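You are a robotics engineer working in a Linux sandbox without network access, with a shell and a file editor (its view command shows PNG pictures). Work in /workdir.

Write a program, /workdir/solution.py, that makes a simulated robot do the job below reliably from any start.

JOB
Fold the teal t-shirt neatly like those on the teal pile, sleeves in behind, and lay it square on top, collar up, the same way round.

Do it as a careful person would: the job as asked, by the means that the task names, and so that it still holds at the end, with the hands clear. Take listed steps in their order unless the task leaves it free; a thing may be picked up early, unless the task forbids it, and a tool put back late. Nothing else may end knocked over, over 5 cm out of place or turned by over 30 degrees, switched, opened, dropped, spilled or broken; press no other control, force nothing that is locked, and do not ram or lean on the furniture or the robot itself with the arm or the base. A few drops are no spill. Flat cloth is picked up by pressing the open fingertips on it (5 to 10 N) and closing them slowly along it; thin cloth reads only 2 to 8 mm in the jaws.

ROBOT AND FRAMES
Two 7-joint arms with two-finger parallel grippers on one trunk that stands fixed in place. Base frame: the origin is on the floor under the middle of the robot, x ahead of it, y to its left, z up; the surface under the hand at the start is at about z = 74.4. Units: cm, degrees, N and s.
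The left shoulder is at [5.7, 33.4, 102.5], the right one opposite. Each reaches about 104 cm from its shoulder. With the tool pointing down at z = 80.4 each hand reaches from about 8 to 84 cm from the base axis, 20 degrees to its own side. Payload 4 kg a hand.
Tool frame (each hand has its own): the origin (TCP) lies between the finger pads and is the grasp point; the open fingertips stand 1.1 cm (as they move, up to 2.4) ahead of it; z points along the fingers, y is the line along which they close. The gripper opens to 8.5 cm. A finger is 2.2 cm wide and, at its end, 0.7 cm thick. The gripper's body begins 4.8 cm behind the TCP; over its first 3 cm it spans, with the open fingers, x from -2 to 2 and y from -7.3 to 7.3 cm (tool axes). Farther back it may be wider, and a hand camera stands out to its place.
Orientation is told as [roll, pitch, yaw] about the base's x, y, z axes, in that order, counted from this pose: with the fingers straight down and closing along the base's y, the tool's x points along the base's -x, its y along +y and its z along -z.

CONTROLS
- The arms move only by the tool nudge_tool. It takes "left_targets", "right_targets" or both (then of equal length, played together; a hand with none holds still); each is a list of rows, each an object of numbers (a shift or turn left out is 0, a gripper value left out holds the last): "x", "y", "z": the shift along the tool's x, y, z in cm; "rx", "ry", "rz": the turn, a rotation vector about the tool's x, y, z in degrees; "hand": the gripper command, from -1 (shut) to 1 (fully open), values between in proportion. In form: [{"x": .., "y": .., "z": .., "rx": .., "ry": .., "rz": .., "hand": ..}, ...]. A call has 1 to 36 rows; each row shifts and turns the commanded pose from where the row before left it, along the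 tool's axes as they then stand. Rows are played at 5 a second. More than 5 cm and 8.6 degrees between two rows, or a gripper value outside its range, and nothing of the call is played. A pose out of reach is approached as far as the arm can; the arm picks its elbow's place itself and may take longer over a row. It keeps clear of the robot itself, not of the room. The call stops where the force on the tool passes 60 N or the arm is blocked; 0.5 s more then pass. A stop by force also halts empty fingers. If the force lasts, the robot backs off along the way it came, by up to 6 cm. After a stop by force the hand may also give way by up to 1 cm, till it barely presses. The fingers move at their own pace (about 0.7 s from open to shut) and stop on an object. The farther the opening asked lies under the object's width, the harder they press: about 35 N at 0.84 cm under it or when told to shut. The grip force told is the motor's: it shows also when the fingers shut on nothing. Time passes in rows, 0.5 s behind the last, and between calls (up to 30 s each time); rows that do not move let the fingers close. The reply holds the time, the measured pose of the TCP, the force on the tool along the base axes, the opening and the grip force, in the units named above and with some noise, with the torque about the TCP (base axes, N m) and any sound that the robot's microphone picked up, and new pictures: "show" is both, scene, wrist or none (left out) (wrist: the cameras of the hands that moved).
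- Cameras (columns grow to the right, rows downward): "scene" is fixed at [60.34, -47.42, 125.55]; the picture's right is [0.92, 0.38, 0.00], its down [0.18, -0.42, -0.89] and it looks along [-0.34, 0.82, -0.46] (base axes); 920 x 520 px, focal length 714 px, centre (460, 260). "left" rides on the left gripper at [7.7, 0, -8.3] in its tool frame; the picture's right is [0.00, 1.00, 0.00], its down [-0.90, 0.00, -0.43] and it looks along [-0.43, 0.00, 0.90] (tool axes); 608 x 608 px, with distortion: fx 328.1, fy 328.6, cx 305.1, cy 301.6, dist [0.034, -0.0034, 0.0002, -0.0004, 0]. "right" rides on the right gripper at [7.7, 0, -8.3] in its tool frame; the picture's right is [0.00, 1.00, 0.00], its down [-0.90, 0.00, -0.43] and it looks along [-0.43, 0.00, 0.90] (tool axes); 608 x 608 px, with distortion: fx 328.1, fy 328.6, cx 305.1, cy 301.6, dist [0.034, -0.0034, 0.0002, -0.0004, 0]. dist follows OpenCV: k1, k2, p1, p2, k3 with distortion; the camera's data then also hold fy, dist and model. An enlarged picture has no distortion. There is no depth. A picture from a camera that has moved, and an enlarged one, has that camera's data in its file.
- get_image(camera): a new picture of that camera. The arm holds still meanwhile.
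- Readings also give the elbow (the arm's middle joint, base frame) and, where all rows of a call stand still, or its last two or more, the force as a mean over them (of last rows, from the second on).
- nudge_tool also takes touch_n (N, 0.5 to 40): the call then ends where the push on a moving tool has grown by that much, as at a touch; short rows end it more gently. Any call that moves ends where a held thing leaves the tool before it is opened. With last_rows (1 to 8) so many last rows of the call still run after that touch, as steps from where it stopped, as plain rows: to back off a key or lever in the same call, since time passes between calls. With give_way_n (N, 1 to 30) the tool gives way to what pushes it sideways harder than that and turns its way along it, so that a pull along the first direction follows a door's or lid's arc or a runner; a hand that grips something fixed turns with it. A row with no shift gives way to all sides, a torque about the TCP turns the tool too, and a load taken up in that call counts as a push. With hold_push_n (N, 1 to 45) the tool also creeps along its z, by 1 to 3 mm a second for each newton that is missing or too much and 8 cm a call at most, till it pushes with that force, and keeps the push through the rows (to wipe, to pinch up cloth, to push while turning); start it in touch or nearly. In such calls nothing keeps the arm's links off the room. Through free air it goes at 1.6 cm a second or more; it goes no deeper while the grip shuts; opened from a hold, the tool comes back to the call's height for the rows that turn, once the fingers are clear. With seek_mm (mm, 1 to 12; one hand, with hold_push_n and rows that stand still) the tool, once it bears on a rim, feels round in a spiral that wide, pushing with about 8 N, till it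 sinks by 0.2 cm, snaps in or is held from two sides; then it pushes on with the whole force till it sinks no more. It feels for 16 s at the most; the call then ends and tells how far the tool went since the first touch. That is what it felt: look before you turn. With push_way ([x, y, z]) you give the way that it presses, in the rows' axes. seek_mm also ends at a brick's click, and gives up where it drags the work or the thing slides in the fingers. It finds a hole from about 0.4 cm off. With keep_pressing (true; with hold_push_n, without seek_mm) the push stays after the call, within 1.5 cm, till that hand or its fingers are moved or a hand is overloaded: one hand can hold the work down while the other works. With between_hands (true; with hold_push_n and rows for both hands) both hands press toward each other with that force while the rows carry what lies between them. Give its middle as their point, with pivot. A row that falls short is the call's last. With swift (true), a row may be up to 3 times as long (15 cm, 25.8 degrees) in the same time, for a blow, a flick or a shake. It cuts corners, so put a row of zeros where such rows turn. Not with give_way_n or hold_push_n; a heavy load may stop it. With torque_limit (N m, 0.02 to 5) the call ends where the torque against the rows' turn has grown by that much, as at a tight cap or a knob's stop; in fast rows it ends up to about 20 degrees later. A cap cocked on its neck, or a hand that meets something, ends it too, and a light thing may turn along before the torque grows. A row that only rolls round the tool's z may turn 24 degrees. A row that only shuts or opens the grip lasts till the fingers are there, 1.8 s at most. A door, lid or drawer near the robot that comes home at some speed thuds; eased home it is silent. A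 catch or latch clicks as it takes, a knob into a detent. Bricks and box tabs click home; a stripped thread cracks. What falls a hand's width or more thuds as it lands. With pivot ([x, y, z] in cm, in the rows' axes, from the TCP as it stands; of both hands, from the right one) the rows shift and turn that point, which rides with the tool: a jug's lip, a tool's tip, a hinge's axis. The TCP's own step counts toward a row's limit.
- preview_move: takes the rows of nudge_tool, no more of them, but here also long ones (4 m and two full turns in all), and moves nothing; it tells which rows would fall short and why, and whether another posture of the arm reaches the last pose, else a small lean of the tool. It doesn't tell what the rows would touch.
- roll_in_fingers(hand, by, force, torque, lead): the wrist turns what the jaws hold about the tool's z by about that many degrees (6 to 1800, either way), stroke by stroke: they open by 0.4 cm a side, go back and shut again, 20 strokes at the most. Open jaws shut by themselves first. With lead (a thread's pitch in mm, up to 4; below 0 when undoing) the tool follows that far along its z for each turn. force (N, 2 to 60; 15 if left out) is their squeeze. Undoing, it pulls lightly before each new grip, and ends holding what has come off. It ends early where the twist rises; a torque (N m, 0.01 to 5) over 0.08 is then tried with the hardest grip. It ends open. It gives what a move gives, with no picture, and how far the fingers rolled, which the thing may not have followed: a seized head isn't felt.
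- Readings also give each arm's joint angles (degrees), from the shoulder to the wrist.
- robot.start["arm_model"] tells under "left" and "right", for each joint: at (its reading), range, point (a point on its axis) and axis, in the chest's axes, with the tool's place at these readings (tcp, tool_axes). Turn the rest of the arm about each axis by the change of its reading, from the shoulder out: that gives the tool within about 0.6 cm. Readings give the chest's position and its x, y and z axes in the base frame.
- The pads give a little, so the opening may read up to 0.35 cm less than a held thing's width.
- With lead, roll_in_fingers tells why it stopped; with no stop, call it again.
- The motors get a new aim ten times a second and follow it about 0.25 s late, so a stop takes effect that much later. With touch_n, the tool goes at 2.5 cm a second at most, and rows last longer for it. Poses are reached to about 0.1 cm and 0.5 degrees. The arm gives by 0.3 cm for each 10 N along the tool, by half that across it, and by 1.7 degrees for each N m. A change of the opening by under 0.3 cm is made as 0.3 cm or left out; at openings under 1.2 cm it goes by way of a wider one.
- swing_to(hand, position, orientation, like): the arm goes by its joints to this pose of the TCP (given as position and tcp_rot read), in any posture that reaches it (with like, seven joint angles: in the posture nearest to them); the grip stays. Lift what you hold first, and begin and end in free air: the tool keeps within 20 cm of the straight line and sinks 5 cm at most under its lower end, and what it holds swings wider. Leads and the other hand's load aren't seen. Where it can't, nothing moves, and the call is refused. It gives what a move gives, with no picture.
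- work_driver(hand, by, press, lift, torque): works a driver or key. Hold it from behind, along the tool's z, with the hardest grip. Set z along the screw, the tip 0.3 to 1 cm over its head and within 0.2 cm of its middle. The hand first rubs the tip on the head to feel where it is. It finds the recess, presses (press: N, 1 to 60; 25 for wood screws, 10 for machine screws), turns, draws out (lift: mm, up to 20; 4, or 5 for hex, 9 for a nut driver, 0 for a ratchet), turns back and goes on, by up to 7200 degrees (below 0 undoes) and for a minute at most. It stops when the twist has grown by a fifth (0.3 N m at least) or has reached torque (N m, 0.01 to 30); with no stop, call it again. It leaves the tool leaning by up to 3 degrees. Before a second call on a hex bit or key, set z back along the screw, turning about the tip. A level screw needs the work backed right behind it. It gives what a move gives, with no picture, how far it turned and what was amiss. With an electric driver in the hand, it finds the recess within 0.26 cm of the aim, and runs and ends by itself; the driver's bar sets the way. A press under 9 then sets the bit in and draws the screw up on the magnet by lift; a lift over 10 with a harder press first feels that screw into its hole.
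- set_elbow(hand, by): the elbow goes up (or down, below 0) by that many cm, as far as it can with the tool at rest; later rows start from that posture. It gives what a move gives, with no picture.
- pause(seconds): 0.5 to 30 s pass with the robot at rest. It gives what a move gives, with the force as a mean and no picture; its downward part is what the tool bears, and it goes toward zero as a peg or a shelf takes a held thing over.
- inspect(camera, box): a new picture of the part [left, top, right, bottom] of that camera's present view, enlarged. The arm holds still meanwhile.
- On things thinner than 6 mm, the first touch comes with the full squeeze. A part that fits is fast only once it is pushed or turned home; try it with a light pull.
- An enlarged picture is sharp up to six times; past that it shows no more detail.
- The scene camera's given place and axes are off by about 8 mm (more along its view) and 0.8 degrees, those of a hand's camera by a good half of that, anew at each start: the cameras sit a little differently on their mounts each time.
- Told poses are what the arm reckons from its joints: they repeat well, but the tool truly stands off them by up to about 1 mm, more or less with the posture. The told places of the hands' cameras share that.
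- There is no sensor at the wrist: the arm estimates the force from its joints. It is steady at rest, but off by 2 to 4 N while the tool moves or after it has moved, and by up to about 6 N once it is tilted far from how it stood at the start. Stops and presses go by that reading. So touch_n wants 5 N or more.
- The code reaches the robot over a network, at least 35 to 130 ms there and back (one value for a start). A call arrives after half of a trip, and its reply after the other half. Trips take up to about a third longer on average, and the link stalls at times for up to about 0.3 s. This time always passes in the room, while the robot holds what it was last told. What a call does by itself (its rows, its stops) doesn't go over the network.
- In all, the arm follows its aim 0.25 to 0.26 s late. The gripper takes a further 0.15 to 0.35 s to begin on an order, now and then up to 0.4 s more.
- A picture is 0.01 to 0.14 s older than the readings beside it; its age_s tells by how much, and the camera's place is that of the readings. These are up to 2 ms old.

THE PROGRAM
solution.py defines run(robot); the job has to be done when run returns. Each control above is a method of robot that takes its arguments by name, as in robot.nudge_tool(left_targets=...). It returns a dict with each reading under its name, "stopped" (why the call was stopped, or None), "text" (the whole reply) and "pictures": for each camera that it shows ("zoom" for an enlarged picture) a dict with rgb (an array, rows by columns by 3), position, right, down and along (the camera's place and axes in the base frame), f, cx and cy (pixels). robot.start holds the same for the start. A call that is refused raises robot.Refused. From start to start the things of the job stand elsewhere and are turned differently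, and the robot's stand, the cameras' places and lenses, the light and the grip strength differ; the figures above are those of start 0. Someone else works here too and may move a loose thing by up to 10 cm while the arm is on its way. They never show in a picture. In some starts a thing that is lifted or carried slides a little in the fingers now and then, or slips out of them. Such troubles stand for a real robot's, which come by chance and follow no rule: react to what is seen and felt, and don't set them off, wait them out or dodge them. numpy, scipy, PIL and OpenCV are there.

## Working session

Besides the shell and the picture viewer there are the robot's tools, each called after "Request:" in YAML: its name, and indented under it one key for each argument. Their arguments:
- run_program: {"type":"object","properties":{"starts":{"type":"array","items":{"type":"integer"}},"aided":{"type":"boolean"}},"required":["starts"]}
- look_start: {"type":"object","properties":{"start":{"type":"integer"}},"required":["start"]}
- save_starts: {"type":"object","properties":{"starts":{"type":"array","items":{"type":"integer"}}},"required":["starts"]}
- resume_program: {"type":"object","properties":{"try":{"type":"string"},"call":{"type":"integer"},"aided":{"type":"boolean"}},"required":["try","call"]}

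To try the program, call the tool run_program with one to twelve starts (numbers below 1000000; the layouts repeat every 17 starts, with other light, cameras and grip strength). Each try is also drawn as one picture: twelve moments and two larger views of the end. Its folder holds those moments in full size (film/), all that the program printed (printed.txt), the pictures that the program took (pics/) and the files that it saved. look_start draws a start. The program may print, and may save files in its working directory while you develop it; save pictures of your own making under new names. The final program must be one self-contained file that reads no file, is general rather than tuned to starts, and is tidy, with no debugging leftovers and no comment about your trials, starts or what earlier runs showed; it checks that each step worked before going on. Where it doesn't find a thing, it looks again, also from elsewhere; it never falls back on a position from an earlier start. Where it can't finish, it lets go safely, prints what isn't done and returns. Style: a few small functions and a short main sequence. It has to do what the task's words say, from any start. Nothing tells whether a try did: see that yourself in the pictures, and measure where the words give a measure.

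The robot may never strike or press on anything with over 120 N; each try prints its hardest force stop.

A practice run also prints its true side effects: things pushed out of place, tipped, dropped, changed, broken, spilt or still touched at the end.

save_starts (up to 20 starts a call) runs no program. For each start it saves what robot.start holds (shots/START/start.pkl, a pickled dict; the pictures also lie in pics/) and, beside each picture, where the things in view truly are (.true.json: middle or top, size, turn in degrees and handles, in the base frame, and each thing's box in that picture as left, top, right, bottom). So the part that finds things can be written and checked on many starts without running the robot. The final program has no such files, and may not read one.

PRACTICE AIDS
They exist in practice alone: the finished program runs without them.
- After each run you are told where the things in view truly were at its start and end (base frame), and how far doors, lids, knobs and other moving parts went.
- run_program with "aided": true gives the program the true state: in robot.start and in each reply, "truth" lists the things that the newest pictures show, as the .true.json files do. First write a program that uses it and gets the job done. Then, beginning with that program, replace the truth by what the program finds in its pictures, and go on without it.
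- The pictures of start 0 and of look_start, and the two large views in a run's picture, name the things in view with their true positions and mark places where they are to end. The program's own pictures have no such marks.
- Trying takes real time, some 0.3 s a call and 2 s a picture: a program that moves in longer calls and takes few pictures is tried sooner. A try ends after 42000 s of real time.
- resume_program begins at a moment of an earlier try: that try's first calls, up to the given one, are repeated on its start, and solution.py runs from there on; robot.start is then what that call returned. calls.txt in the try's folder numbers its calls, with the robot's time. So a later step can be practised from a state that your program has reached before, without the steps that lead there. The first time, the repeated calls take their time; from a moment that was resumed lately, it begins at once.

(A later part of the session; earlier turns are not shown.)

View /workdir/shots/16/pics/000_scene.png

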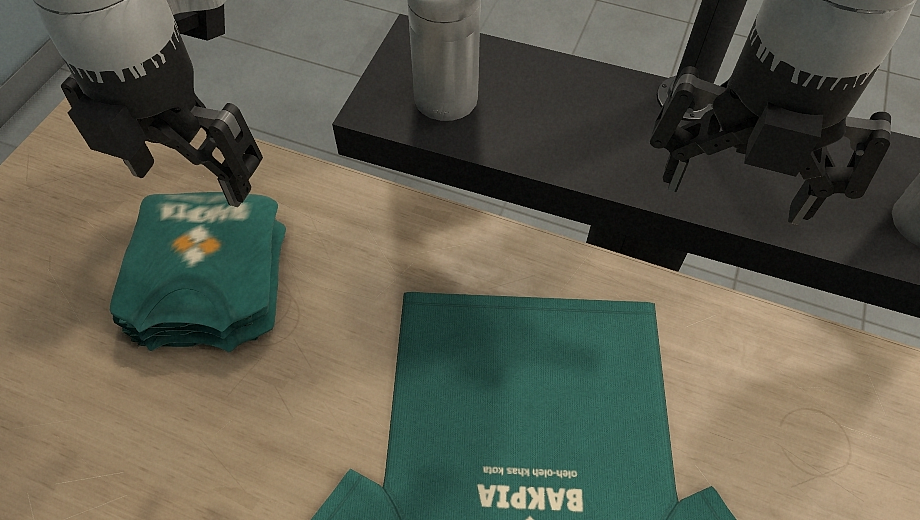

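View /workdir/shots/9/pics/000_scene.png

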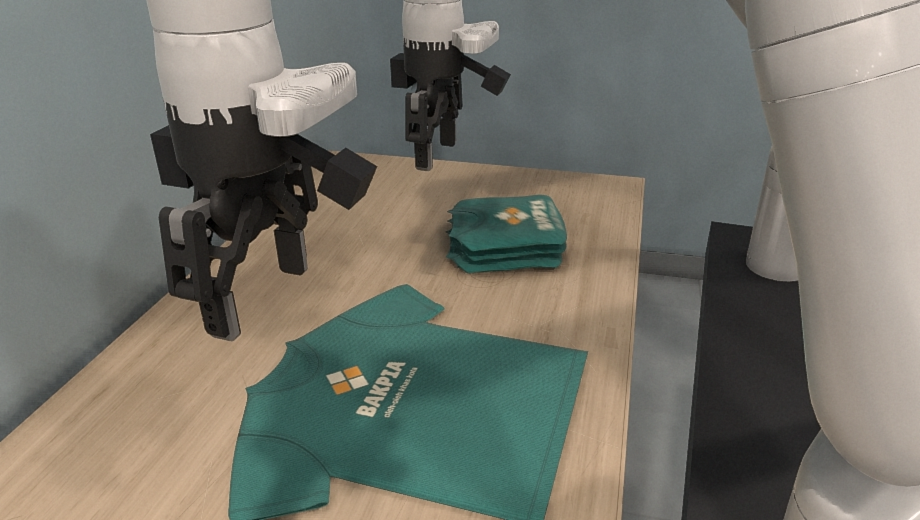

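```bash
mkdir -p /workdir/dev; cd /workdir; cat > dev/lib.py <<'E'
import numpy as np, cv2, time, pickle
from scipy.spatial.transform import Rotation as Rot, Slerp
DOWN = np.diag([-1., 1., -1.])
HANDS = ('left', 'right')
def ori(yaw=0., pitch=0., roll=0.):
    return Rot.from_euler('xyz', [roll, pitch, yaw], degrees=True).as_matrix() @ DOWN
class Arms:
    def __init__(s, robot):
        s.robot = robot; s.last = robot.start; s.truth = robot.start.get('truth')
    def pos(s, h): return np.array(s.last[h + '_position'], float)
    def rot(s, h):
        r, p, y = s.last[h + '_tcp_rot']; return ori(y, p, r)
    def note(s, r, tag=''):
        if 'left_position' in r: s.last = r
        if r.get('truth'): s.truth = r['truth']
        r = s.last
        print('%-10s t=%.1f' % (tag, r['time_s']), *['%s %s %s F%s w%.2f g%.0f |' % (h[0], r[h + '_position'], r[h + '_tcp_rot'], r[h + '_ft_force'], r[h + '_width'], r[h+'_gripper_force']) for h in HANDS], r['stopped'] or '', flush=True)
        return r
    def rows(s, tag='', **kw):
        return s.note(s.robot.nudge_tool(**kw), tag)
    def plan(s, paths, step=4., turn=8., grip=None):
        """paths: hand -> list of (pos, R or None)"""
        cur = {h: (s.pos(h), s.rot(h)) for h in paths}
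        rows = {h: [] for h in paths}
        for k in range(len(next(iter(paths.values())))):
            goal = {h: (np.array(paths[h][k][0], float), cur[h][1] if paths[h][k][1] is None else paths[h][k][1]) for h in paths}
            rv = {h: Rot.from_matrix(cur[h][1].T @ goal[h][1]).as_rotvec(degrees=True) for h in paths}
            n = max(1, *[int(np.ceil(max(np.linalg.norm(goal[h][0] - cur[h][0]) / step, np.linalg.norm(rv[h]) / turn))) for h in paths])
            for h in paths:
                p, R = cur[h]; d = (goal[h][0] - p) / n
                for i in range(n):
                    row = dict(zip(('x', 'y', 'z', 'rx', 'ry', 'rz'), map(float, [*(R.T @ d), *(rv[h] / n)])))
                    if grip is not None: row['hand'] = float(grip)
                    rows[h].append(row); R = R @ Rot.from_rotvec(rv[h] / n, degrees=True).as_matrix()
            cur = goal
        return rows
    def go(s, paths, step=4., turn=8., grip=None, tag='go', show=None, **kw):
        rows = s.plan(paths, step, turn, grip)
        n = len(next(iter(rows.values())))
        for i in range(0, n, 36):
            k = dict(kw)
            if show and i + 36 >= n: k['show'] = show
            r = s.rows(tag, **{h + '_targets': rows[h][i:i + 36] for h in rows}, **k)
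            if r['stopped']: break
        return r
    def pic(s, cam):
        r = s.robot.get_image(camera=cam)
        if r.get('truth'): s.truth = r['truth']
        return r['pictures'][cam]
    def shirt(s):
        return [t for t in s.truth if t['name'] == 'teal t-shirt'][0]
def opening(cm): return cm / 8.5 * 2 - 1
E
cat > dev/e1.py <<'E'
def run(robot):
    A = Arms(robot)
    print(robot.start['truth'])
    sh = A.shirt(); c = np.array(sh['own_corners']); hem = (c[0] + c[1]) / 2
    u = np.array(sh['neck']) - hem; u[2] = 0; u /= np.linalg.norm(u); v = np.array([-u[1], u[0], 0]); Z = np.array([0, 0, 1.])
    yaw = np.degrees(np.arctan2(u[1], u[0])); hem[2] = 74.4
    A.go({'left': [((50, 17, 112), ori(0, 20))], 'right': [((52, -32, 100), ori(0, 20))]}, show='both')
    P = {'left': hem + 35.5 * u + 12 * v, 'right': hem + 35.5 * u - 12 * v}
    A.go({h: [(P[h] + 4 * Z, ori(yaw))] for h in HANDS}, grip=opening(5))
    for h in HANDS:
        r = A.go({h: [(P[h] + 0 * Z, None)]}, step=0.4, touch_n=6, tag='touch'); print(r['text'])
    rows = [{'hand': opening(w)} for w in np.linspace(4.5, 0, 10)] + [{}] * 2
    r = A.rows('pinch', left_targets=rows, right_targets=rows, hold_push_n=7, show='both'); print(r['text'])
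    A.go({h: [(P[h] + 10 * Z, None)] for h in HANDS}, step=2, show='both'); print(A.shirt())
    A.go({h: [(P[h] + 30 * Z - 10 * u, None)] for h in HANDS}, step=3, show='both'); print(A.shirt())
    A.go({h: [(P[h] + 42 * Z - 10 * u, None)] for h in HANDS}, step=3, show='both'); print(A.shirt())
E
cat dev/lib.py dev/e1.py > solution.py
```

```text
(no output)
```

Request:
run_program:
  starts: [0]
  aided: true

```text
start 0: the program ran to its end; ended at 25 s after 8 calls; force stops 0; side effects: kid tee is still touched; picture: runs/003_start0/film.png
truly, at the start (base frame, cm): teal t-shirt middle [52.0, 16.7, 74.7], its own corners (two of the hem, then the upper outer ends) [[31.3, 31.4, 74.6], [31.8, 1.2, 74.7], [62.5, -6.2, 74.7], [61.7, 39.9, 74.7]], the middle of its top edge [70.0, 17.0, 74.6], 100% lying open; folded teal t-shirt middle [52.4, -32.5, 79.5], turned -103.0 degrees; folded teal t-shirt middle [51.9, -33.3, 77.5], turned -102.0 degrees; folded teal t-shirt middle [52.5, -32.8, 75.4], turned -104.0 degrees
truly, at the end (base frame, cm): teal t-shirt middle [54.3, 18.1, 94.3], its own corners (two of the hem, then the upper outer ends) [[49.3, 31.0, 76.2], [48.5, 7.0, 74.6], [59.4, 3.8, 96.7], [56.9, 31.4, 98.7]], the middle of its top edge [59.4, 17.3, 107.0], 21% lying open
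 on the row's line, as far along as the tool got
pinch      t=19.6 l [67.01, 28.41, 76.97] [-0.4, -0.3, 0.8] F[-1.4, -6.1, 7.0] w0.60 g6 | r [67.31, 5.25, 77.09] [0.5, -0.2, 1.1] F[0.8, 5.1, 6.9] w0.56 g5 | 
time_s: 19.6
left_position: [67.01, 28.41, 76.97]
left_tcp_rot: [-0.4, -0.3, 0.8]
left_ft_force: [-1.4, -6.1, 7.0]
left_mean force: [-1.7, -5.43, 7.27]
left_wrist_torque: [0.08, -0.19, -0.03]
left_width: 0.6
left_gripper_force: 6.2
left_joint angles: [-5.9, 58.8, -21.5, 67.4, 21.4, 57.2, 161.7]
left_elbow: [41.6, 37.3, 124.51]
right_position: [67.31, 5.25, 77.09]
right_tcp_rot: [0.5, -0.2, 1.1]
right_ft_force: [0.8, 5.1, 6.9]
right_mean force: [0.34, 4.11, 7.1]
right_wrist_torque: [-0.11, 0.18, -0.25]
right_width: 0.56
right_gripper_force: 4.7
right_joint angles: [30.0, 77.1, -11.4, 20.7, 10.9, 82.2, 147.1]
right_elbow: [41.79, -13.01, 112.0]
left joints allow a turn about the tool's z of: [30.0, -360.0]
right joints allow a turn about the tool's z of: [330.0, -30.0]
chest position: [-0.04, -0.01, 102.48]
chest axes: [[1.0, 0.0, 0.0003], [0.0, 1.0, 0.0001], [-0.0003, -0.0001, 1.0]]
go         t=21.1 l [66.64, 28.97, 83.65] [-0.7, 0.0, 1.0] F[-0.7, -5.3, -2.2] w0.60 g5 | r [67.07, 5.09, 83.76] [0.3, 0.2, 1.3] F[0.1, 5.9, -0.1] w0.56 g6 | 
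{'name': 'teal t-shirt', 'centre': [54.2, 17.2, 76.5], 'corners': [[34.8, 1.7, 74.7], [66.5, -3.0, 74.7], [65.9, 37.3, 74.7], [33.9, 31.8, 74.6]], 'top_z': 82.9, 'own_corners': [[33.9, 31.8, 74.6], [34.8, 1.7, 74.7], [67.1, -1.9, 74.6], [66.6, 36.3, 74.9]], 'lies_open': 0.92, 'neck': [69.2, 17.7, 81.3]}
go         t=23.5 l [56.87, 28.66, 104.43] [-0.6, 0.1, 0.8] F[-1.8, -5.2, -1.4] w0.60 g6 | r [57.27, 4.87, 104.41] [0.2, 0.1, 1.2] F[0.7, 4.9, 0.4] w0.56 g6 | 
{'name': 'teal t-shirt', 'centre': [52.6, 17.2, 89.9], 'corners': [[44.2, 2.7, 74.7], [55.4, -0.9, 92.2], [57.0, 31.3, 94.0], [43.2, 32.2, 74.6]], 'top_z': 103.7, 'own_corners': [[43.2, 32.2, 74.6], [44.2, 2.7, 74.7], [59.2, 4.4, 93.0], [56.8, 31.5, 92.8]], 'lies_open': 0.39, 'neck': [59.4, 17.4, 102.1]}
go         t=24.9 l [56.83, 28.59, 110.39] [-0.6, 0.2, 0.7] F[-2.1, -5.7, -2.3] w0.60 g5 | r [57.26, 4.86, 108.19] [0.2, 0.1, 1.3] F[-0.5, 5.8, 1.1] w0.60 g6 | 
{'name': 'teal t-shirt', 'centre': [54.4, 18.1, 94.3], 'corners': [[53.5, 0.0, 94.8], [56.1, -0.1, 95.8], [57.0, 31.3, 98.7], [49.4, 31.1, 76.2]], 'top_z': 109.6, 'own_corners': [[49.4, 31.1, 76.2], [48.5, 7.0, 74.6], [59.3, 3.9, 96.7], [57.0, 31.3, 98.7]], 'lies_open': 0.21, 'neck': [59.4, 17.3, 107.0]}
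```

```bash
cd /workdir; ls -R runs/003_start0; cat runs/003_start0/calls.txt; grep -v "joint\|elbow\|chest\|torque" runs/003_start0/printed.txt | head -60 | cut -c1-400
```

```text
runs/003_start0:
calls.txt
film
film.png
pics
printed.txt
solution.py

runs/003_start0/film:
00_0s.png
01_3s.png
02_3s.png
03_8s.png
04_20s.png
05_20s.png
06_21s.png
07_21s.png
08_24s.png
09_25s.png
10_25s.png
11_25s.png

runs/003_start0/pics:
000_left.json
000_left.png
000_right.json
000_right.png
000_scene.json
000_scene.png
001_left.json
001_left.png
001_right.json
001_right.png
001_scene.json
001_scene.png
006_left.json
006_left.png
006_right.json
006_right.png
006_scene.json
006_scene.png
007_left.json
007_left.png
007_right.json
007_right.png
007_scene.json
007_scene.png
008_left.json
008_left.png
008_right.json
008_right.png
008_scene.json
008_scene.png
009_left.json
009_left.png
009_right.json
009_right.png
009_scene.json
009_scene.png
1 2.6 s nudge_tool
2 5.8 s nudge_tool
3 7.6 s nudge_tool
4 9.6 s nudge_tool
5 19.6 s nudge_tool
6 21.1 s nudge_tool
7 23.5 s nudge_tool
8 24.9 s nudge_tool
[{'name': 'teal t-shirt', 'centre': [52.0, 16.7, 74.7], 'corners': [[31.8, 1.2, 74.7], [62.5, -6.2, 74.7], [61.7, 39.9, 74.7], [31.3, 31.4, 74.6]], 'top_z': 75.3, 'own_corners': [[31.3, 31.4, 74.6], [31.8, 1.2, 74.7], [62.5, -6.2, 74.7], [61.7, 39.9, 74.7]], 'lies_open': 1.0, 'neck': [70.0, 17.0, 74.6]}, {'name': 'folded teal t-shirt', 'centre': [52.4, -32.5, 79.5], 'size': [18.0, 19.9, 2.0], 'yaw
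go         t=2.6 l [50.05, 17.49, 111.69] [0.0, 19.2, 0.1] F[0.0, -0.8, -1.5] w8.52 g0 | r [51.95, -32.03, 99.97] [0.2, 20.1, 0.1] F[-0.5, -0.1, -0.1] w8.52 g0 | 
go         t=5.8 l [66.86, 29.02, 78.38] [-0.1, 0.1, 1.1] F[-1.9, -0.7, -1.9] w5.04 g0 | r [67.37, 4.84, 78.4] [-0.2, 0.1, 1.0] F[-0.4, 0.1, 0.8] w5.04 g0 | 
touch      t=7.6 l [66.82, 28.92, 76.68] [-0.1, 0.1, 1.0] F[-2.0, -1.3, -1.3] w5.04 g0 | r [67.35, 4.84, 78.37] [-0.1, 0.1, 1.0] F[-1.1, -0.6, 0.3] w5.04 g0 | stopped in row 6 (left hand): the force on the tool changed by as much as was asked; the commanded pose now lies on the row's line, as far along as the tool got
time_s: 7.6
left_position: [66.82, 28.92, 76.68]
left_tcp_rot: [-0.1, 0.1, 1.0]
left_ft_force: [-2.0, -1.3, -1.3]
left_width: 5.04
left_gripper_force: 0.1
right_position: [67.35, 4.84, 78.37]
right_tcp_rot: [-0.1, 0.1, 1.0]
right_ft_force: [-1.1, -0.6, 0.3]
right_width: 5.04
right_gripper_force: 0.0
stopped in row 6 (left hand): the force on the tool changed by as much as was asked; the commanded pose now lies on the row's line, as far along as the tool got
touch      t=9.6 l [66.81, 28.92, 76.7] [-0.1, 0.1, 1.1] F[-2.0, -1.4, -1.7] w5.04 g0 | r [67.41, 4.87, 76.8] [-0.1, 0.1, 1.0] F[-0.8, -0.8, 2.3] w5.04 g1 | stopped in row 7 (right hand): the force on the tool changed by as much as was asked; the commanded pose now lies on the row's line, as far along as the tool got
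time_s: 9.6
left_position: [66.81, 28.92, 76.7]
left_tcp_rot: [-0.1, 0.1, 1.1]
left_ft_force: [-2.0, -1.4, -1.7]
left_width: 5.04
left_gripper_force: 0.2
right_position: [67.41, 4.87, 76.8]
right_tcp_rot: [-0.1, 0.1, 1.0]
right_ft_force: [-0.8, -0.8, 2.3]
right_width: 5.04
right_gripper_force: 0.6
stopped in row 7 (right hand): the force on the tool changed by as much as was asked; the commanded pose now lies on the row's line, as far along as the tool got
pinch      t=19.6 l [67.01, 28.41, 76.97] [-0.4, -0.3, 0.8] F[-1.4, -6.1, 7.0] w0.60 g6 | r [67.31, 5.25, 77.09] [0.5, -0.2, 1.1] F[0.8, 5.1, 6.9] w0.56 g5 | 
time_s: 19.6
left_position: [67.01, 28.41, 76.97]
left_tcp_rot: [-0.4, -0.3, 0.8]
left_ft_force: [-1.4, -6.1, 7.0]
left_mean force: [-1.7, -5.43, 7.27]
left_width: 0.6
left_gripper_force: 6.2
right_position: [67.31, 5.25, 77.09]
right_tcp_rot: [0.5, -0.2, 1.1]
right_ft_force: [0.8, 5.1, 6.9]
right_mean force: [0.34, 4.11, 7.1]
right_width: 0.56
right_gripper_force: 4.7
go         t=21.1 l [66.64, 28.97, 83.65] [-0.7, 0.0, 1.0] F[-0.7, -5.3, -2.2] w0.60 g5 | r [67.07, 5.09, 83.76] [0.3, 0.2, 1.3] F[0.1, 5.9, -0.1] w0.56 g6 | 
{'name': 'teal t-shirt', 'centre': [54.2, 17.2, 76.5], 'corners': [[34.8, 1.7, 74.7], [66.5, -3.0, 74.7], [65.9, 37.3, 74.7], [33.9, 31.8, 74.6]], 'top_z': 82.9, 'own_corners': [[33.9, 31.8, 74.6], [34.8, 1.7, 74.7], [67.1, -1.9, 74.6], [66.6, 36.3, 74.9]], 'lies_open': 0.92, 'neck': [69.2, 17.7, 81.3]}
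go         t=23.5 l [56.87, 28.66, 104.43] [-0.6, 0.1, 0.8] F[-1.8, -5.2, -1.4] w0.60 g6 | r [57.27, 4.87, 104.41] [0.2, 0.1, 1.2] F[0.7, 4.9, 0.4] w0.56 g6 | 
{'name': 'teal t-shirt', 'centre': [52.6, 17.2, 89.9], 'corners': [[44.2, 2.7, 74.7], [55.4, -0.9, 92.2], [57.0, 31.3, 94.0], [43.2, 32.2, 74.6]], 'top_z': 103.7, 'own_corners': [[43.2, 32.2, 74.6], [44.2, 2.7, 74.7], [59.2, 4.4, 93.0], [56.8, 31.5, 92.8]], 'lies_open': 0.39, 'neck': [59.4, 17.4, 102.1]}
go         t=24.9 l [56.83, 28.59, 110.39] [-0.6, 0.2, 0.7] F[-2.1, -5.7, -2.3] w0.60 g5 | r [57.26, 4.86, 108.19] [0.2, 0.1, 1.3] F[-0.5, 5.8, 1.1] w0.60 g6 | 
{'name': 'teal t-shirt', 'centre': [54.4, 18.1, 94.3], 'corners': [[53.5, 0.0, 94.8], [56.1, -0.1, 95.8], [57.0, 31.3, 98.7], [49.4, 31.1, 76.2]], 'top_z': 109.6, 'own_corners': [[49.4, 31.1, 76.2], [48.5, 7.0, 74.6], [59.3, 3.9, 96.7], [57.0, 31.3, 98.7]], 'lies_open': 0.21, 'neck': [59.4, 17.3, 107.0]}
```

View /workdir/runs/003_start0/film.png

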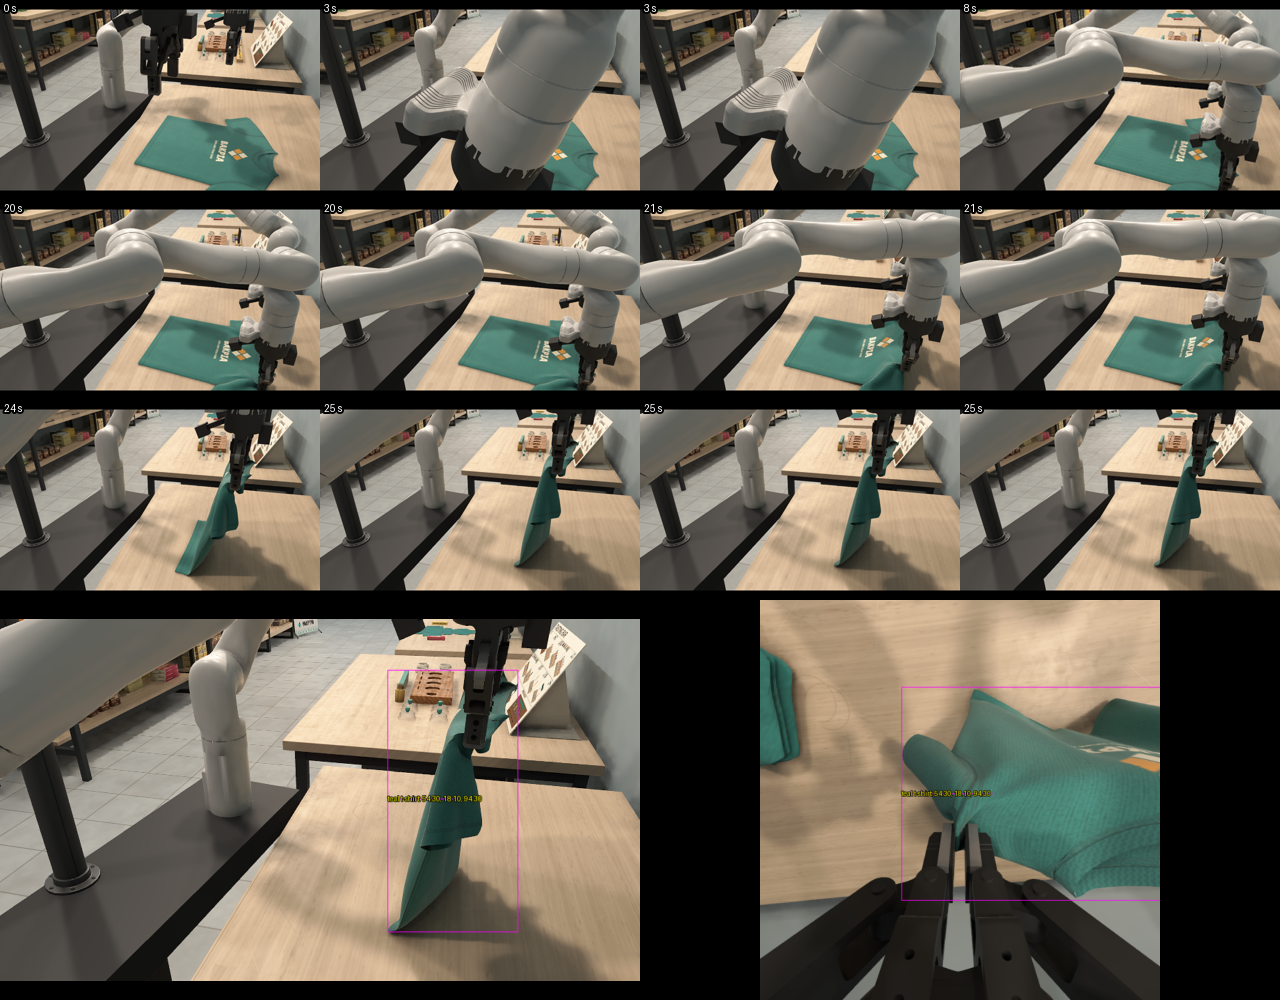

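```bash
cd /workdir; cat > dev/mont.py <<'E'
import sys,cv2,numpy as np,glob
# usage: mont.py out cols height files...
out,cols,H=sys.argv[1],int(sys.argv[2]),int(sys.argv[3]); ims=[]
for f in sys.argv[4:]:
    im=cv2.imread(f); im=cv2.resize(im,(int(im.shape[1]*H/im.shape[0]),H),interpolation=cv2.INTER_AREA)
    cv2.putText(im,'/'.join(f.split('/')[-3::2]) if len(set(x.split('/')[1] for x in sys.argv[4:] if '/' in x))>1 else f.split('/')[-1],(4,16),0,.5,(0,255,255),1); ims.append(im)
rows=[np.hstack(ims[i:i+cols]) for i in range(0,len(ims),cols)]
W=max(r.shape[1] for r in rows)
cv2.imwrite(out,np.vstack([np.pad(r,((0,0),(0,W-r.shape[1]),(0,0))) for r in rows]))
E
R=runs/003_start0/pics; python3 dev/mont.py /tmp/a.png 3 560 $R/001_left.png $R/001_right.png $R/006_left.png $R/006_right.png $R/007_left.png $R/007_right.png  $R/008_left.png $R/009_left.png $R/009_right.png
```

```text
(no output)
```

View /tmp/a.png

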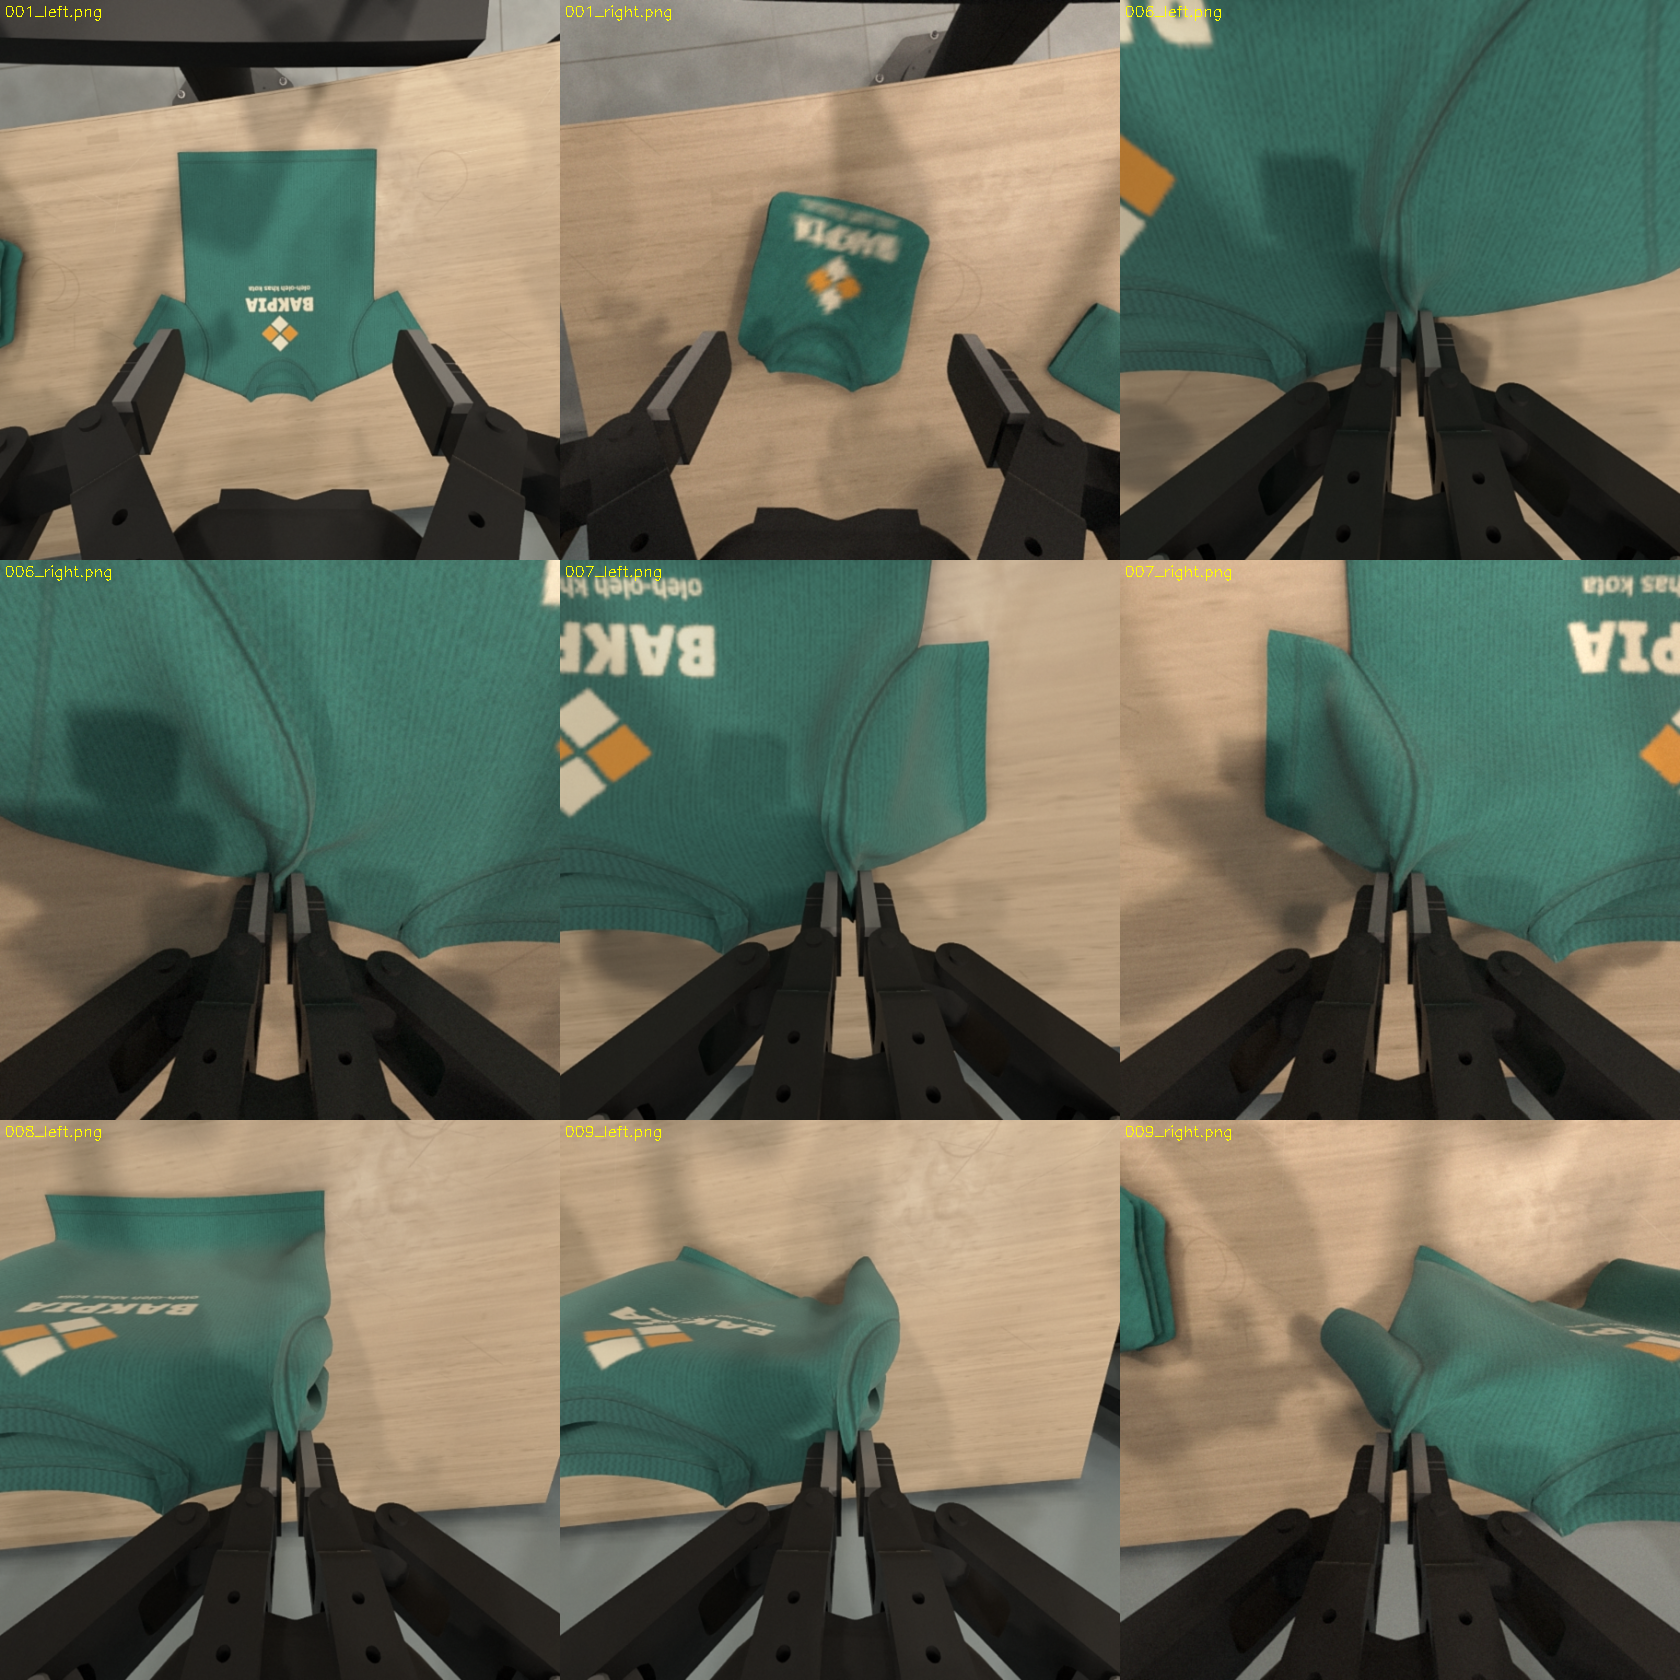

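```bash
cd /workdir; cat > dev/vis.py <<'E'
import json,cv2,numpy as np
def load(p):
    d=json.load(open(p[:-4]+'.json')); d={k:(np.array(v) if isinstance(v,list) else v) for k,v in d.items()}; d['rgb']=cv2.imread(p)[...,::-1].copy(); return d
def project(pic,P):
    d=np.asarray(P,float)-pic['position']; z=d@pic['along']; x=d@pic['right']/z; y=d@pic['down']/z
    if 'dist' in pic:
        k1,k2,p1,p2,k3=pic['dist']; r=x*x+y*y; g=1+k1*r+k2*r*r+k3*r**3
        x,y=x*g+2*p1*x*y+p2*(r+2*x*x),y*g+p1*(r+2*y*y)+2*p2*x*y
        x=np.where(r>3,1e3,x)
    x=np.where(z<1,1e3,x)
    return np.stack([pic['f']*x+pic['cx'],pic.get('fy',pic['f'])*y+pic['cy']],-1)
def ortho(pic,z,c,half=30,res=.1,yaw=0,grid=5):
    a=np.arange(half,-half,-res); U,V=np.meshgrid(a,a,indexing='ij'); t=np.radians(yaw)
    P=np.stack([c[0]+U*np.cos(t)-V*np.sin(t),c[1]+U*np.sin(t)+V*np.cos(t),U*0+z],-1)
    im=cv2.remap(pic['rgb'],project(pic,P).astype(np.float32),None,cv2.INTER_LINEAR)
    if grid:
        o=im.copy()
        for g in np.arange(-100,100,grid):
            k=int(round((half-g)/res)); cv2.line(o,(k,0),(k,9999),(255,255,0),1); cv2.line(o,(0,k),(9999,k),(255,255,0),1)
            cv2.putText(im,str(g),(k,12),0,.4,(255,0,0)); cv2.putText(im,str(g),(0,k),0,.4,(255,0,0))
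        im=cv2.addWeighted(im,.8,o,.2,0)
    return im
E
python3 -c "
import sys; sys.path.insert(0,'dev')
from vis import *
a=ortho(load('runs/003_start0/pics/001_left.png'),74.7,(31.55+20,16.3+.35),26,.065,1)
b=ortho(load('runs/003_start0/pics/001_right.png'),80,(52.4,-32.5),26,.065,-13)
cv2.imwrite('/tmp/a.png',np.hstack([a,b])[...,::-1])"
cat > dev/e2.py <<'E'
Z = np.array([0, 0, 1.])
def frame(A):
    sh = A.shirt(); c = np.array(sh['own_corners']); hem = (c[0] + c[1]) / 2
    u = np.array(sh['neck']) - hem; u[2] = 0; u /= np.linalg.norm(u); v = np.array([-u[1], u[0], 0])
    hem[2] -= 0.25
    return hem, u, v, np.degrees(np.arctan2(u[1], u[0]))
def tell(A, F):
    hem, u, v, _ = F; sh = A.shirt(); M = np.array([u, v, Z])
    print('   TRUE own', ((np.array(sh['own_corners']) - hem) @ M.T).round(1).tolist(), 'neck', (M @ (sh['neck'] - hem)).round(1), 'outer', ((np.array(sh['corners']) - hem) @ M.T).round(1).tolist(), 'top %.1f' % (sh['top_z'] - hem[2]), sh['lies_open'], {k: x for k, x in sh.items() if k not in ('name', 'centre', 'corners', 'top_z', 'own_corners', 'lies_open', 'neck', 'box')})
def pinch(A, hands, w0, push=7, show=None):
    n = int(w0 / 0.4) + 1
    rows = [{'z': 0.01}] * 2 + [{'hand': opening(w), 'z': 0.01} for w in np.linspace(w0, 0, n)[1:]] + [{'z': 0.01}] * 3
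    k = {'show': show} if show else {}
    return A.rows('pinch', **{h + '_targets': rows for h in hands}, hold_push_n=push, **k)
def side(A, F, s, v0, w0, far):
    hem, u, v, yaw = F
    near = 'left' if far == 'right' else 'right'
    P = {far: hem + 32.5 * u + v0 * v, near: hem + 4 * u + v0 * v}
    A.go({h: [(P[h] + 10 * Z, ori(yaw)), (P[h] + 2.8 * Z, None)] for h in HANDS}, grip=opening(w0))
    pinch(A, HANDS, w0)
    def way(*pts): return {h: [(P[h] + s * a * v + (2.4 + b) * Z, None) for a, b in pts] for h in HANDS}
    A.go(way((-2, 6), (-10, 15)), step=2.5, show='both'); tell(A, F)
    A.go(way((-2, 7), (8, 1.5), (10, 0.6)), step=1.5, show='both'); tell(A, F)
    A.rows('open', **{h + '_targets': [{'hand': opening(2.5)}] for h in HANDS})
    A.go(way((10, 16)), step=3, show='both'); tell(A, F)
def run(robot):
    A = Arms(robot); F = frame(A); hem, u, v, yaw = F
    w0 = 3 if yaw > 10 else 4.5
    print('w0', w0)
    side(A, F, 1, 9, w0, 'left')
    n = (A.shirt()['neck'] - hem) @ v
    side(A, F, -1, n - 9, w0, 'left')
    A.go({'right': [((35, -25, 100), ori(0))], 'left': [(hem + 24 * u + 36 * Z, ori(yaw, 15))]}, grip=1, show='both'); tell(A, F)
E
cat dev/lib.py dev/e2.py > solution.py
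```

```text
(no output)
```

View /tmp/a.png

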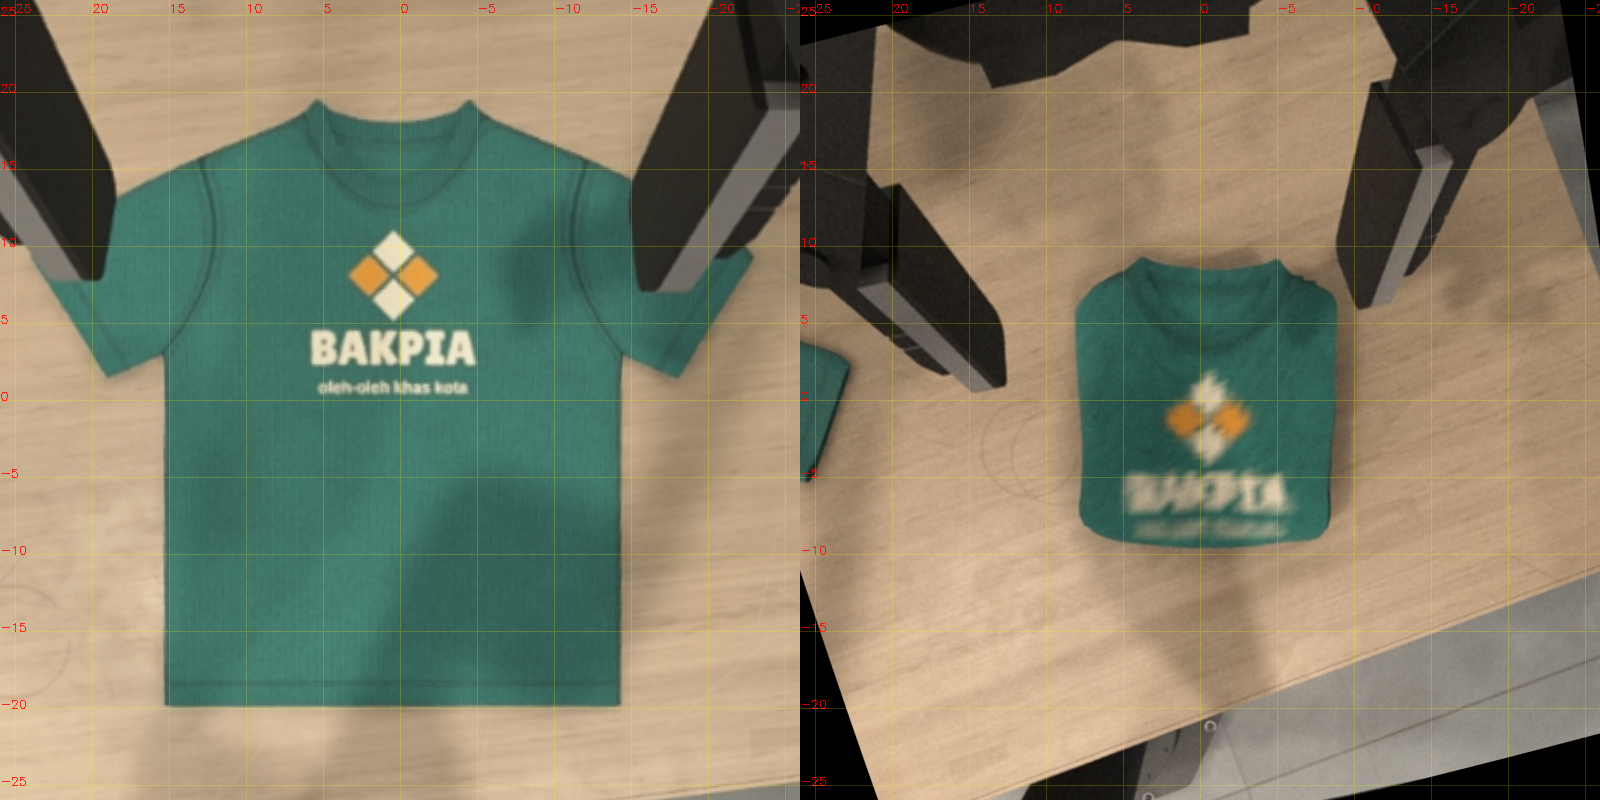

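Request:
run_program:
  starts: [8,12]
  aided: true

```text
start 8: the program ran to its end; ended at 45 s after 13 calls; force stops 0; side effects: none; picture: runs/004_start8/film.png
truly, at the start (base frame, cm): teal t-shirt middle [51.9, 2.6, 74.8], its own corners (two of the hem, then the upper outer ends) [[27.5, 9.8, 74.7], [37.7, -18.5, 74.8], [69.2, -15.5, 74.9], [53.5, 27.7, 74.9]], the middle of its top edge [68.8, 8.8, 74.7], 100% lying open; folded teal t-shirt middle [59.0, -36.4, 79.6], turned -82.0 degrees; folded teal t-shirt middle [59.1, -37.1, 77.6], turned -81.0 degrees; folded teal t-shirt middle [59.6, -36.4, 75.6], turned -83.0 degrees
truly, at the end (base frame, cm): teal t-shirt middle [51.3, 4.2, 75.1], its own corners (two of the hem, then the upper outer ends) [[28.4, 6.4, 74.7], [35.0, -7.9, 74.7], [59.8, 9.1, 75.6], [59.0, 10.4, 74.7]], the middle of its top edge [68.2, 9.7, 74.7], 69% lying open; folded teal t-shirt middle [59.0, -36.4, 79.6], turned -82.0 degrees; folded teal t-shirt middle [59.1, -37.1, 77.6], turned -81.0 degrees; folded teal t-shirt middle [59.6, -36.4, 75.6], turned -83.0 degrees
2.3 0.81 {}
open       t=21.0 l [56.67, 24.67, 77.64] [-0.1, 0.0, 20.2] F[-1.2, -0.7, 0.2] w2.52 g0 | r [29.74, 14.9, 77.54] [0.0, -0.2, 20.0] F[0.3, -1.4, -0.2] w2.52 g0 | 
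go         t=22.7 l [56.66, 24.6, 92.88] [-0.2, -0.1, 20.2] F[0.1, -0.2, 0.3] w2.52 g0 | r [29.99, 14.88, 92.88] [0.1, -0.2, 20.0] F[0.2, -0.1, -1.5] w2.52 g0 | 
   TRUE own [[0.3, 14.8, 0.2], [0.4, -4.2, 0.4], [31.2, -11.7, 0.3], [30.0, 7.3, 0.2]] neck [38.5 11.3  0.2] outer [[0.3, 19.5, 1.6], [0.4, -4.2, 0.4], [31.2, -11.7, 0.3], [37.0, 19.8, 1.0]] top 2.0 0.81 {}
go         t=24.7 l [62.32, 8.83, 77.24] [0.1, 0.1, 19.8] F[0.6, 0.4, 0.8] w2.99 g1 | r [35.57, -0.88, 77.3] [-0.1, 0.3, 20.0] F[-0.2, 0.0, -0.4] w2.99 g0 | 
pinch      t=32.9 l [62.41, 8.84, 77.26] [0.2, 0.0, 19.7] F[0.2, 0.2, 7.2] w0.41 g11 | r [35.57, -0.71, 77.26] [-0.1, -0.2, 20.0] F[0.4, 0.6, 7.8] w0.32 g38 | 
go         t=35.0 l [58.76, 18.39, 91.38] [0.3, 0.3, 19.7] F[-0.1, -1.1, 0.3] w0.41 g10 | r [32.16, 8.51, 91.61] [-0.3, 0.1, 20.0] F[1.5, -0.2, -2.3] w0.32 g38 | 
   TRUE own [[0.1, 14.6, 0.2], [1.6, 8.9, 10.3], [29.8, 11.2, 2.0], [29.9, 7.1, 0.2]] neck [38.1 13.5  6. ] outer [[0.2, 20.2, 0.9], [1.5, 8.9, 11.5], [39.6, 12.1, 10.8], [36.6, 19.9, 0.6]] top 15.9 0.33 {}
go         t=39.2 l [65.91, -0.38, 77.62] [0.2, -0.1, 19.7] F[-0.3, 0.6, 1.7] w0.41 g11 | r [39.01, -10.16, 77.54] [-0.1, -0.1, 20.0] F[0.4, 1.3, 3.0] w0.32 g38 | 
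   TRUE own [[-0.3, 11.5, 0.2], [1.0, -4.8, 0.2], [30.2, 3.1, 1.1], [29.8, 4.8, 0.2]] neck [38.2  0.9  0.2] outer [[-0.3, 12.4, 1.0], [1.3, -9.0, 0.3], [37.3, -8.7, 0.8], [35.0, 13.0, 1.2]] top 2.3 0.69 {}
open       t=41.5 l [65.9, -0.39, 77.57] [0.2, -0.1, 19.7] F[0.6, -0.1, 0.5] w2.52 g0 | r [39.02, -10.19, 77.65] [-0.1, -0.2, 20.0] F[0.6, -0.4, -1.8] w2.52 g0 | 
go         t=43.2 l [65.86, -0.54, 92.89] [0.3, 0.2, 19.7] F[0.8, 1.3, -0.7] w2.52 g0 | r [39.06, -10.32, 92.63] [-0.1, 0.1, 20.0] F[0.4, 0.3, -2.5] w2.52 g0 | 
   TRUE own [[-0.3, 11.5, 0.2], [1.0, -4.2, 0.2], [30.2, 3.4, 1.1], [29.8, 4.8, 0.2]] neck [38.3  1.1  0.2] outer [[-0.3, 12.4, 1.0], [1.2, -8.8, 0.2], [37.3, -8.4, 0.5], [35.0, 13.1, 1.2]] top 2.3 0.69 {}
go         t=45.3 l [56.25, 3.43, 108.48] [-0.1, 12.9, 19.9] F[-0.3, -0.6, -0.1] w8.53 g0 | r [34.99, -25.01, 100.0] [0.2, 0.0, 0.0] F[0.6, 0.5, -1.9] w8.53 g0 | 
   TRUE own [[-0.3, 11.5, 0.2], [1.0, -4.2, 0.2], [30.2, 3.4, 1.1], [29.8, 4.8, 0.2]] neck [38.3  1.1  0.2] outer [[-0.3, 12.4, 1.0], [1.2, -8.8, 0.2], [37.3, -8.4, 0.5], [35.0, 13.1, 1.2]] top 2.3 0.69 {}

start 12: the program ran to its end; ended at 46 s after 13 calls; force stops 0; side effects: none; picture: runs/004_start12/film.png
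truly, at the start (base frame, cm): teal t-shirt middle [49.3, 14.5, 74.9], its own corners (two of the hem, then the upper outer ends) [[29.8, 30.7, 74.8], [28.0, 0.7, 74.9], [58.0, -9.1, 74.9], [60.8, 36.8, 74.9]], the middle of its top edge [67.3, 13.3, 74.8], 100% lying open; folded teal t-shirt middle [47.8, -29.9, 79.7], turned -57.0 degrees; folded teal t-shirt middle [47.9, -31.1, 77.7], turned -56.0 degrees; folded teal t-shirt middle [48.0, -30.1, 75.6], turned -59.0 degrees
truly, at the end (base frame, cm): teal t-shirt middle [49.6, 16.1, 75.2], its own corners (two of the hem, then the upper outer ends) [[30.2, 29.1, 74.8], [29.0, 11.9, 74.8], [60.3, 16.9, 74.8], [59.6, 20.7, 74.8]], the middle of its top edge [67.1, 13.5, 74.8], 71% lying open; folded teal t-shirt middle [47.8, -29.9, 79.7], turned -57.0 degrees; folded teal t-shirt middle [47.9, -31.1, 77.7], turned -56.0 degrees; folded teal t-shirt middle [48.0, -30.1, 75.6], turned -59.0 degrees
0.6], [0.6, 19.4, 0.2]] top 2.6 0.79 {}
open       t=19.6 l [62.58, 32.6, 77.54] [0.0, -0.1, -3.6] F[0.1, 0.1, 1.1] w2.52 g0 | r [34.04, 34.44, 77.62] [0.1, -0.1, -3.6] F[1.7, 0.2, -0.2] w2.52 g0 | 
go         t=21.5 l [62.56, 32.61, 85.36] [0.0, -0.2, -3.6] F[-0.1, -0.1, 0.7] w2.52 g0 | r [33.99, 34.23, 82.67] [0.3, -0.2, -3.6] F[0.6, 1.2, -1.8] w2.52 g0 | 
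   TRUE own [[0.5, 15.1, 0.2], [0.2, -3.1, 0.2], [30.8, -11.2, 0.4], [30.4, 8.0, 0.2]] neck [38.4 11.6  0.2] outer [[0.2, -3.1, 0.2], [30.8, -11.2, 0.4], [37.0, 20.0, 1.3], [0.8, 20.4, 1.0]] top 2.2 0.8 {}
go         t=24.1 l [61.37, 16.28, 77.38] [0.2, 0.3, -3.7] F[0.7, -0.6, 0.3] w4.51 g0 | r [33.07, 18.07, 77.43] [0.1, 0.0, -3.7] F[0.1, 0.6, 0.5] w4.51 g0 | 
pinch      t=33.7 l [61.57, 16.28, 77.24] [0.1, 0.0, -3.5] F[-2.2, 0.0, 7.8] w0.36 g22 | r [33.12, 18.19, 77.34] [0.3, 0.0, -3.6] F[-0.2, 0.2, 7.1] w0.53 g4 | 
go         t=35.9 l [62.04, 26.31, 91.59] [0.0, 0.2, -3.5] F[0.2, -0.4, 0.0] w0.36 g22 | r [33.66, 27.97, 91.44] [-0.1, 0.2, -3.6] F[-0.1, -0.1, -2.3] w0.53 g5 | 
   TRUE own [[0.6, 14.9, 0.2], [0.2, 11.5, 11.1], [30.1, 8.9, 3.8], [30.3, 7.4, 0.2]] neck [38.2 13.2  7.5] outer [[0.3, 11.1, 12.3], [39.6, 12.9, 12.6], [37.0, 19.1, 1.1], [0.9, 19.4, 1.4]] top 16.6 0.3 {}
go         t=40.2 l [60.79, 6.4, 77.57] [0.2, 0.3, -3.5] F[-0.5, 2.5, 1.7] w0.36 g22 | r [32.48, 8.08, 77.64] [0.1, 0.0, -3.6] F[0.1, 1.6, 1.1] w0.53 g4 | 
   TRUE own [[0.5, 13.5, 0.2], [0.2, -4.5, 0.2], [31.4, 2.9, 0.2], [30.3, 6.9, 0.2]] neck [38.3 -0.   0.2] outer [[0.3, -8.0, 0.5], [39.7, -5.0, 0.5], [34.4, 14.4, 0.6], [0.5, 13.5, 0.2]] top 2.6 0.7 {}
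open       t=41.4 l [60.78, 6.38, 77.53] [0.2, 0.3, -3.5] F[-0.4, 2.3, 1.1] w2.57 g0 | r [32.48, 8.07, 77.65] [0.1, 0.0, -3.6] F[-0.1, 1.0, 0.6] w2.52 g0 | 
go         t=43.3 l [60.88, 6.32, 93.02] [0.1, 0.2, -3.5] F[0.1, 0.5, 0.3] w2.57 g0 | r [32.46, 8.14, 93.0] [0.1, 0.1, -3.6] F[-1.4, 0.4, -0.6] w2.52 g0 | 
   TRUE own [[0.5, 13.5, 0.2], [0.3, -3.8, 0.2], [31.3, 3.2, 0.2], [30.3, 6.9, 0.2]] neck [38.3  0.2  0.2] outer [[0.4, -8.6, 1.3], [37.0, -7.5, 2.3], [34.4, 14.4, 0.6], [0.5, 13.5, 0.2]] top 2.7 0.71 {}
go         t=45.8 l [52.84, 14.26, 110.57] [-0.2, 14.7, -3.7] F[0.1, 1.9, 0.3] w8.52 g0 | r [34.95, -25.07, 100.02] [0.2, -0.2, -0.2] F[-0.8, 0.3, -1.0] w8.47 g0 | 
   TRUE own [[0.5, 13.5, 0.2], [0.3, -3.8, 0.2], [31.3, 3.2, 0.2], [30.3, 6.9, 0.2]] neck [38.3  0.2  0.2] outer [[0.4, -8.6, 1.3], [37.0, -7.5, 2.3], [34.4, 14.4, 0.6], [0.5, 13.5, 0.2]] top 2.7 0.71 {}
```

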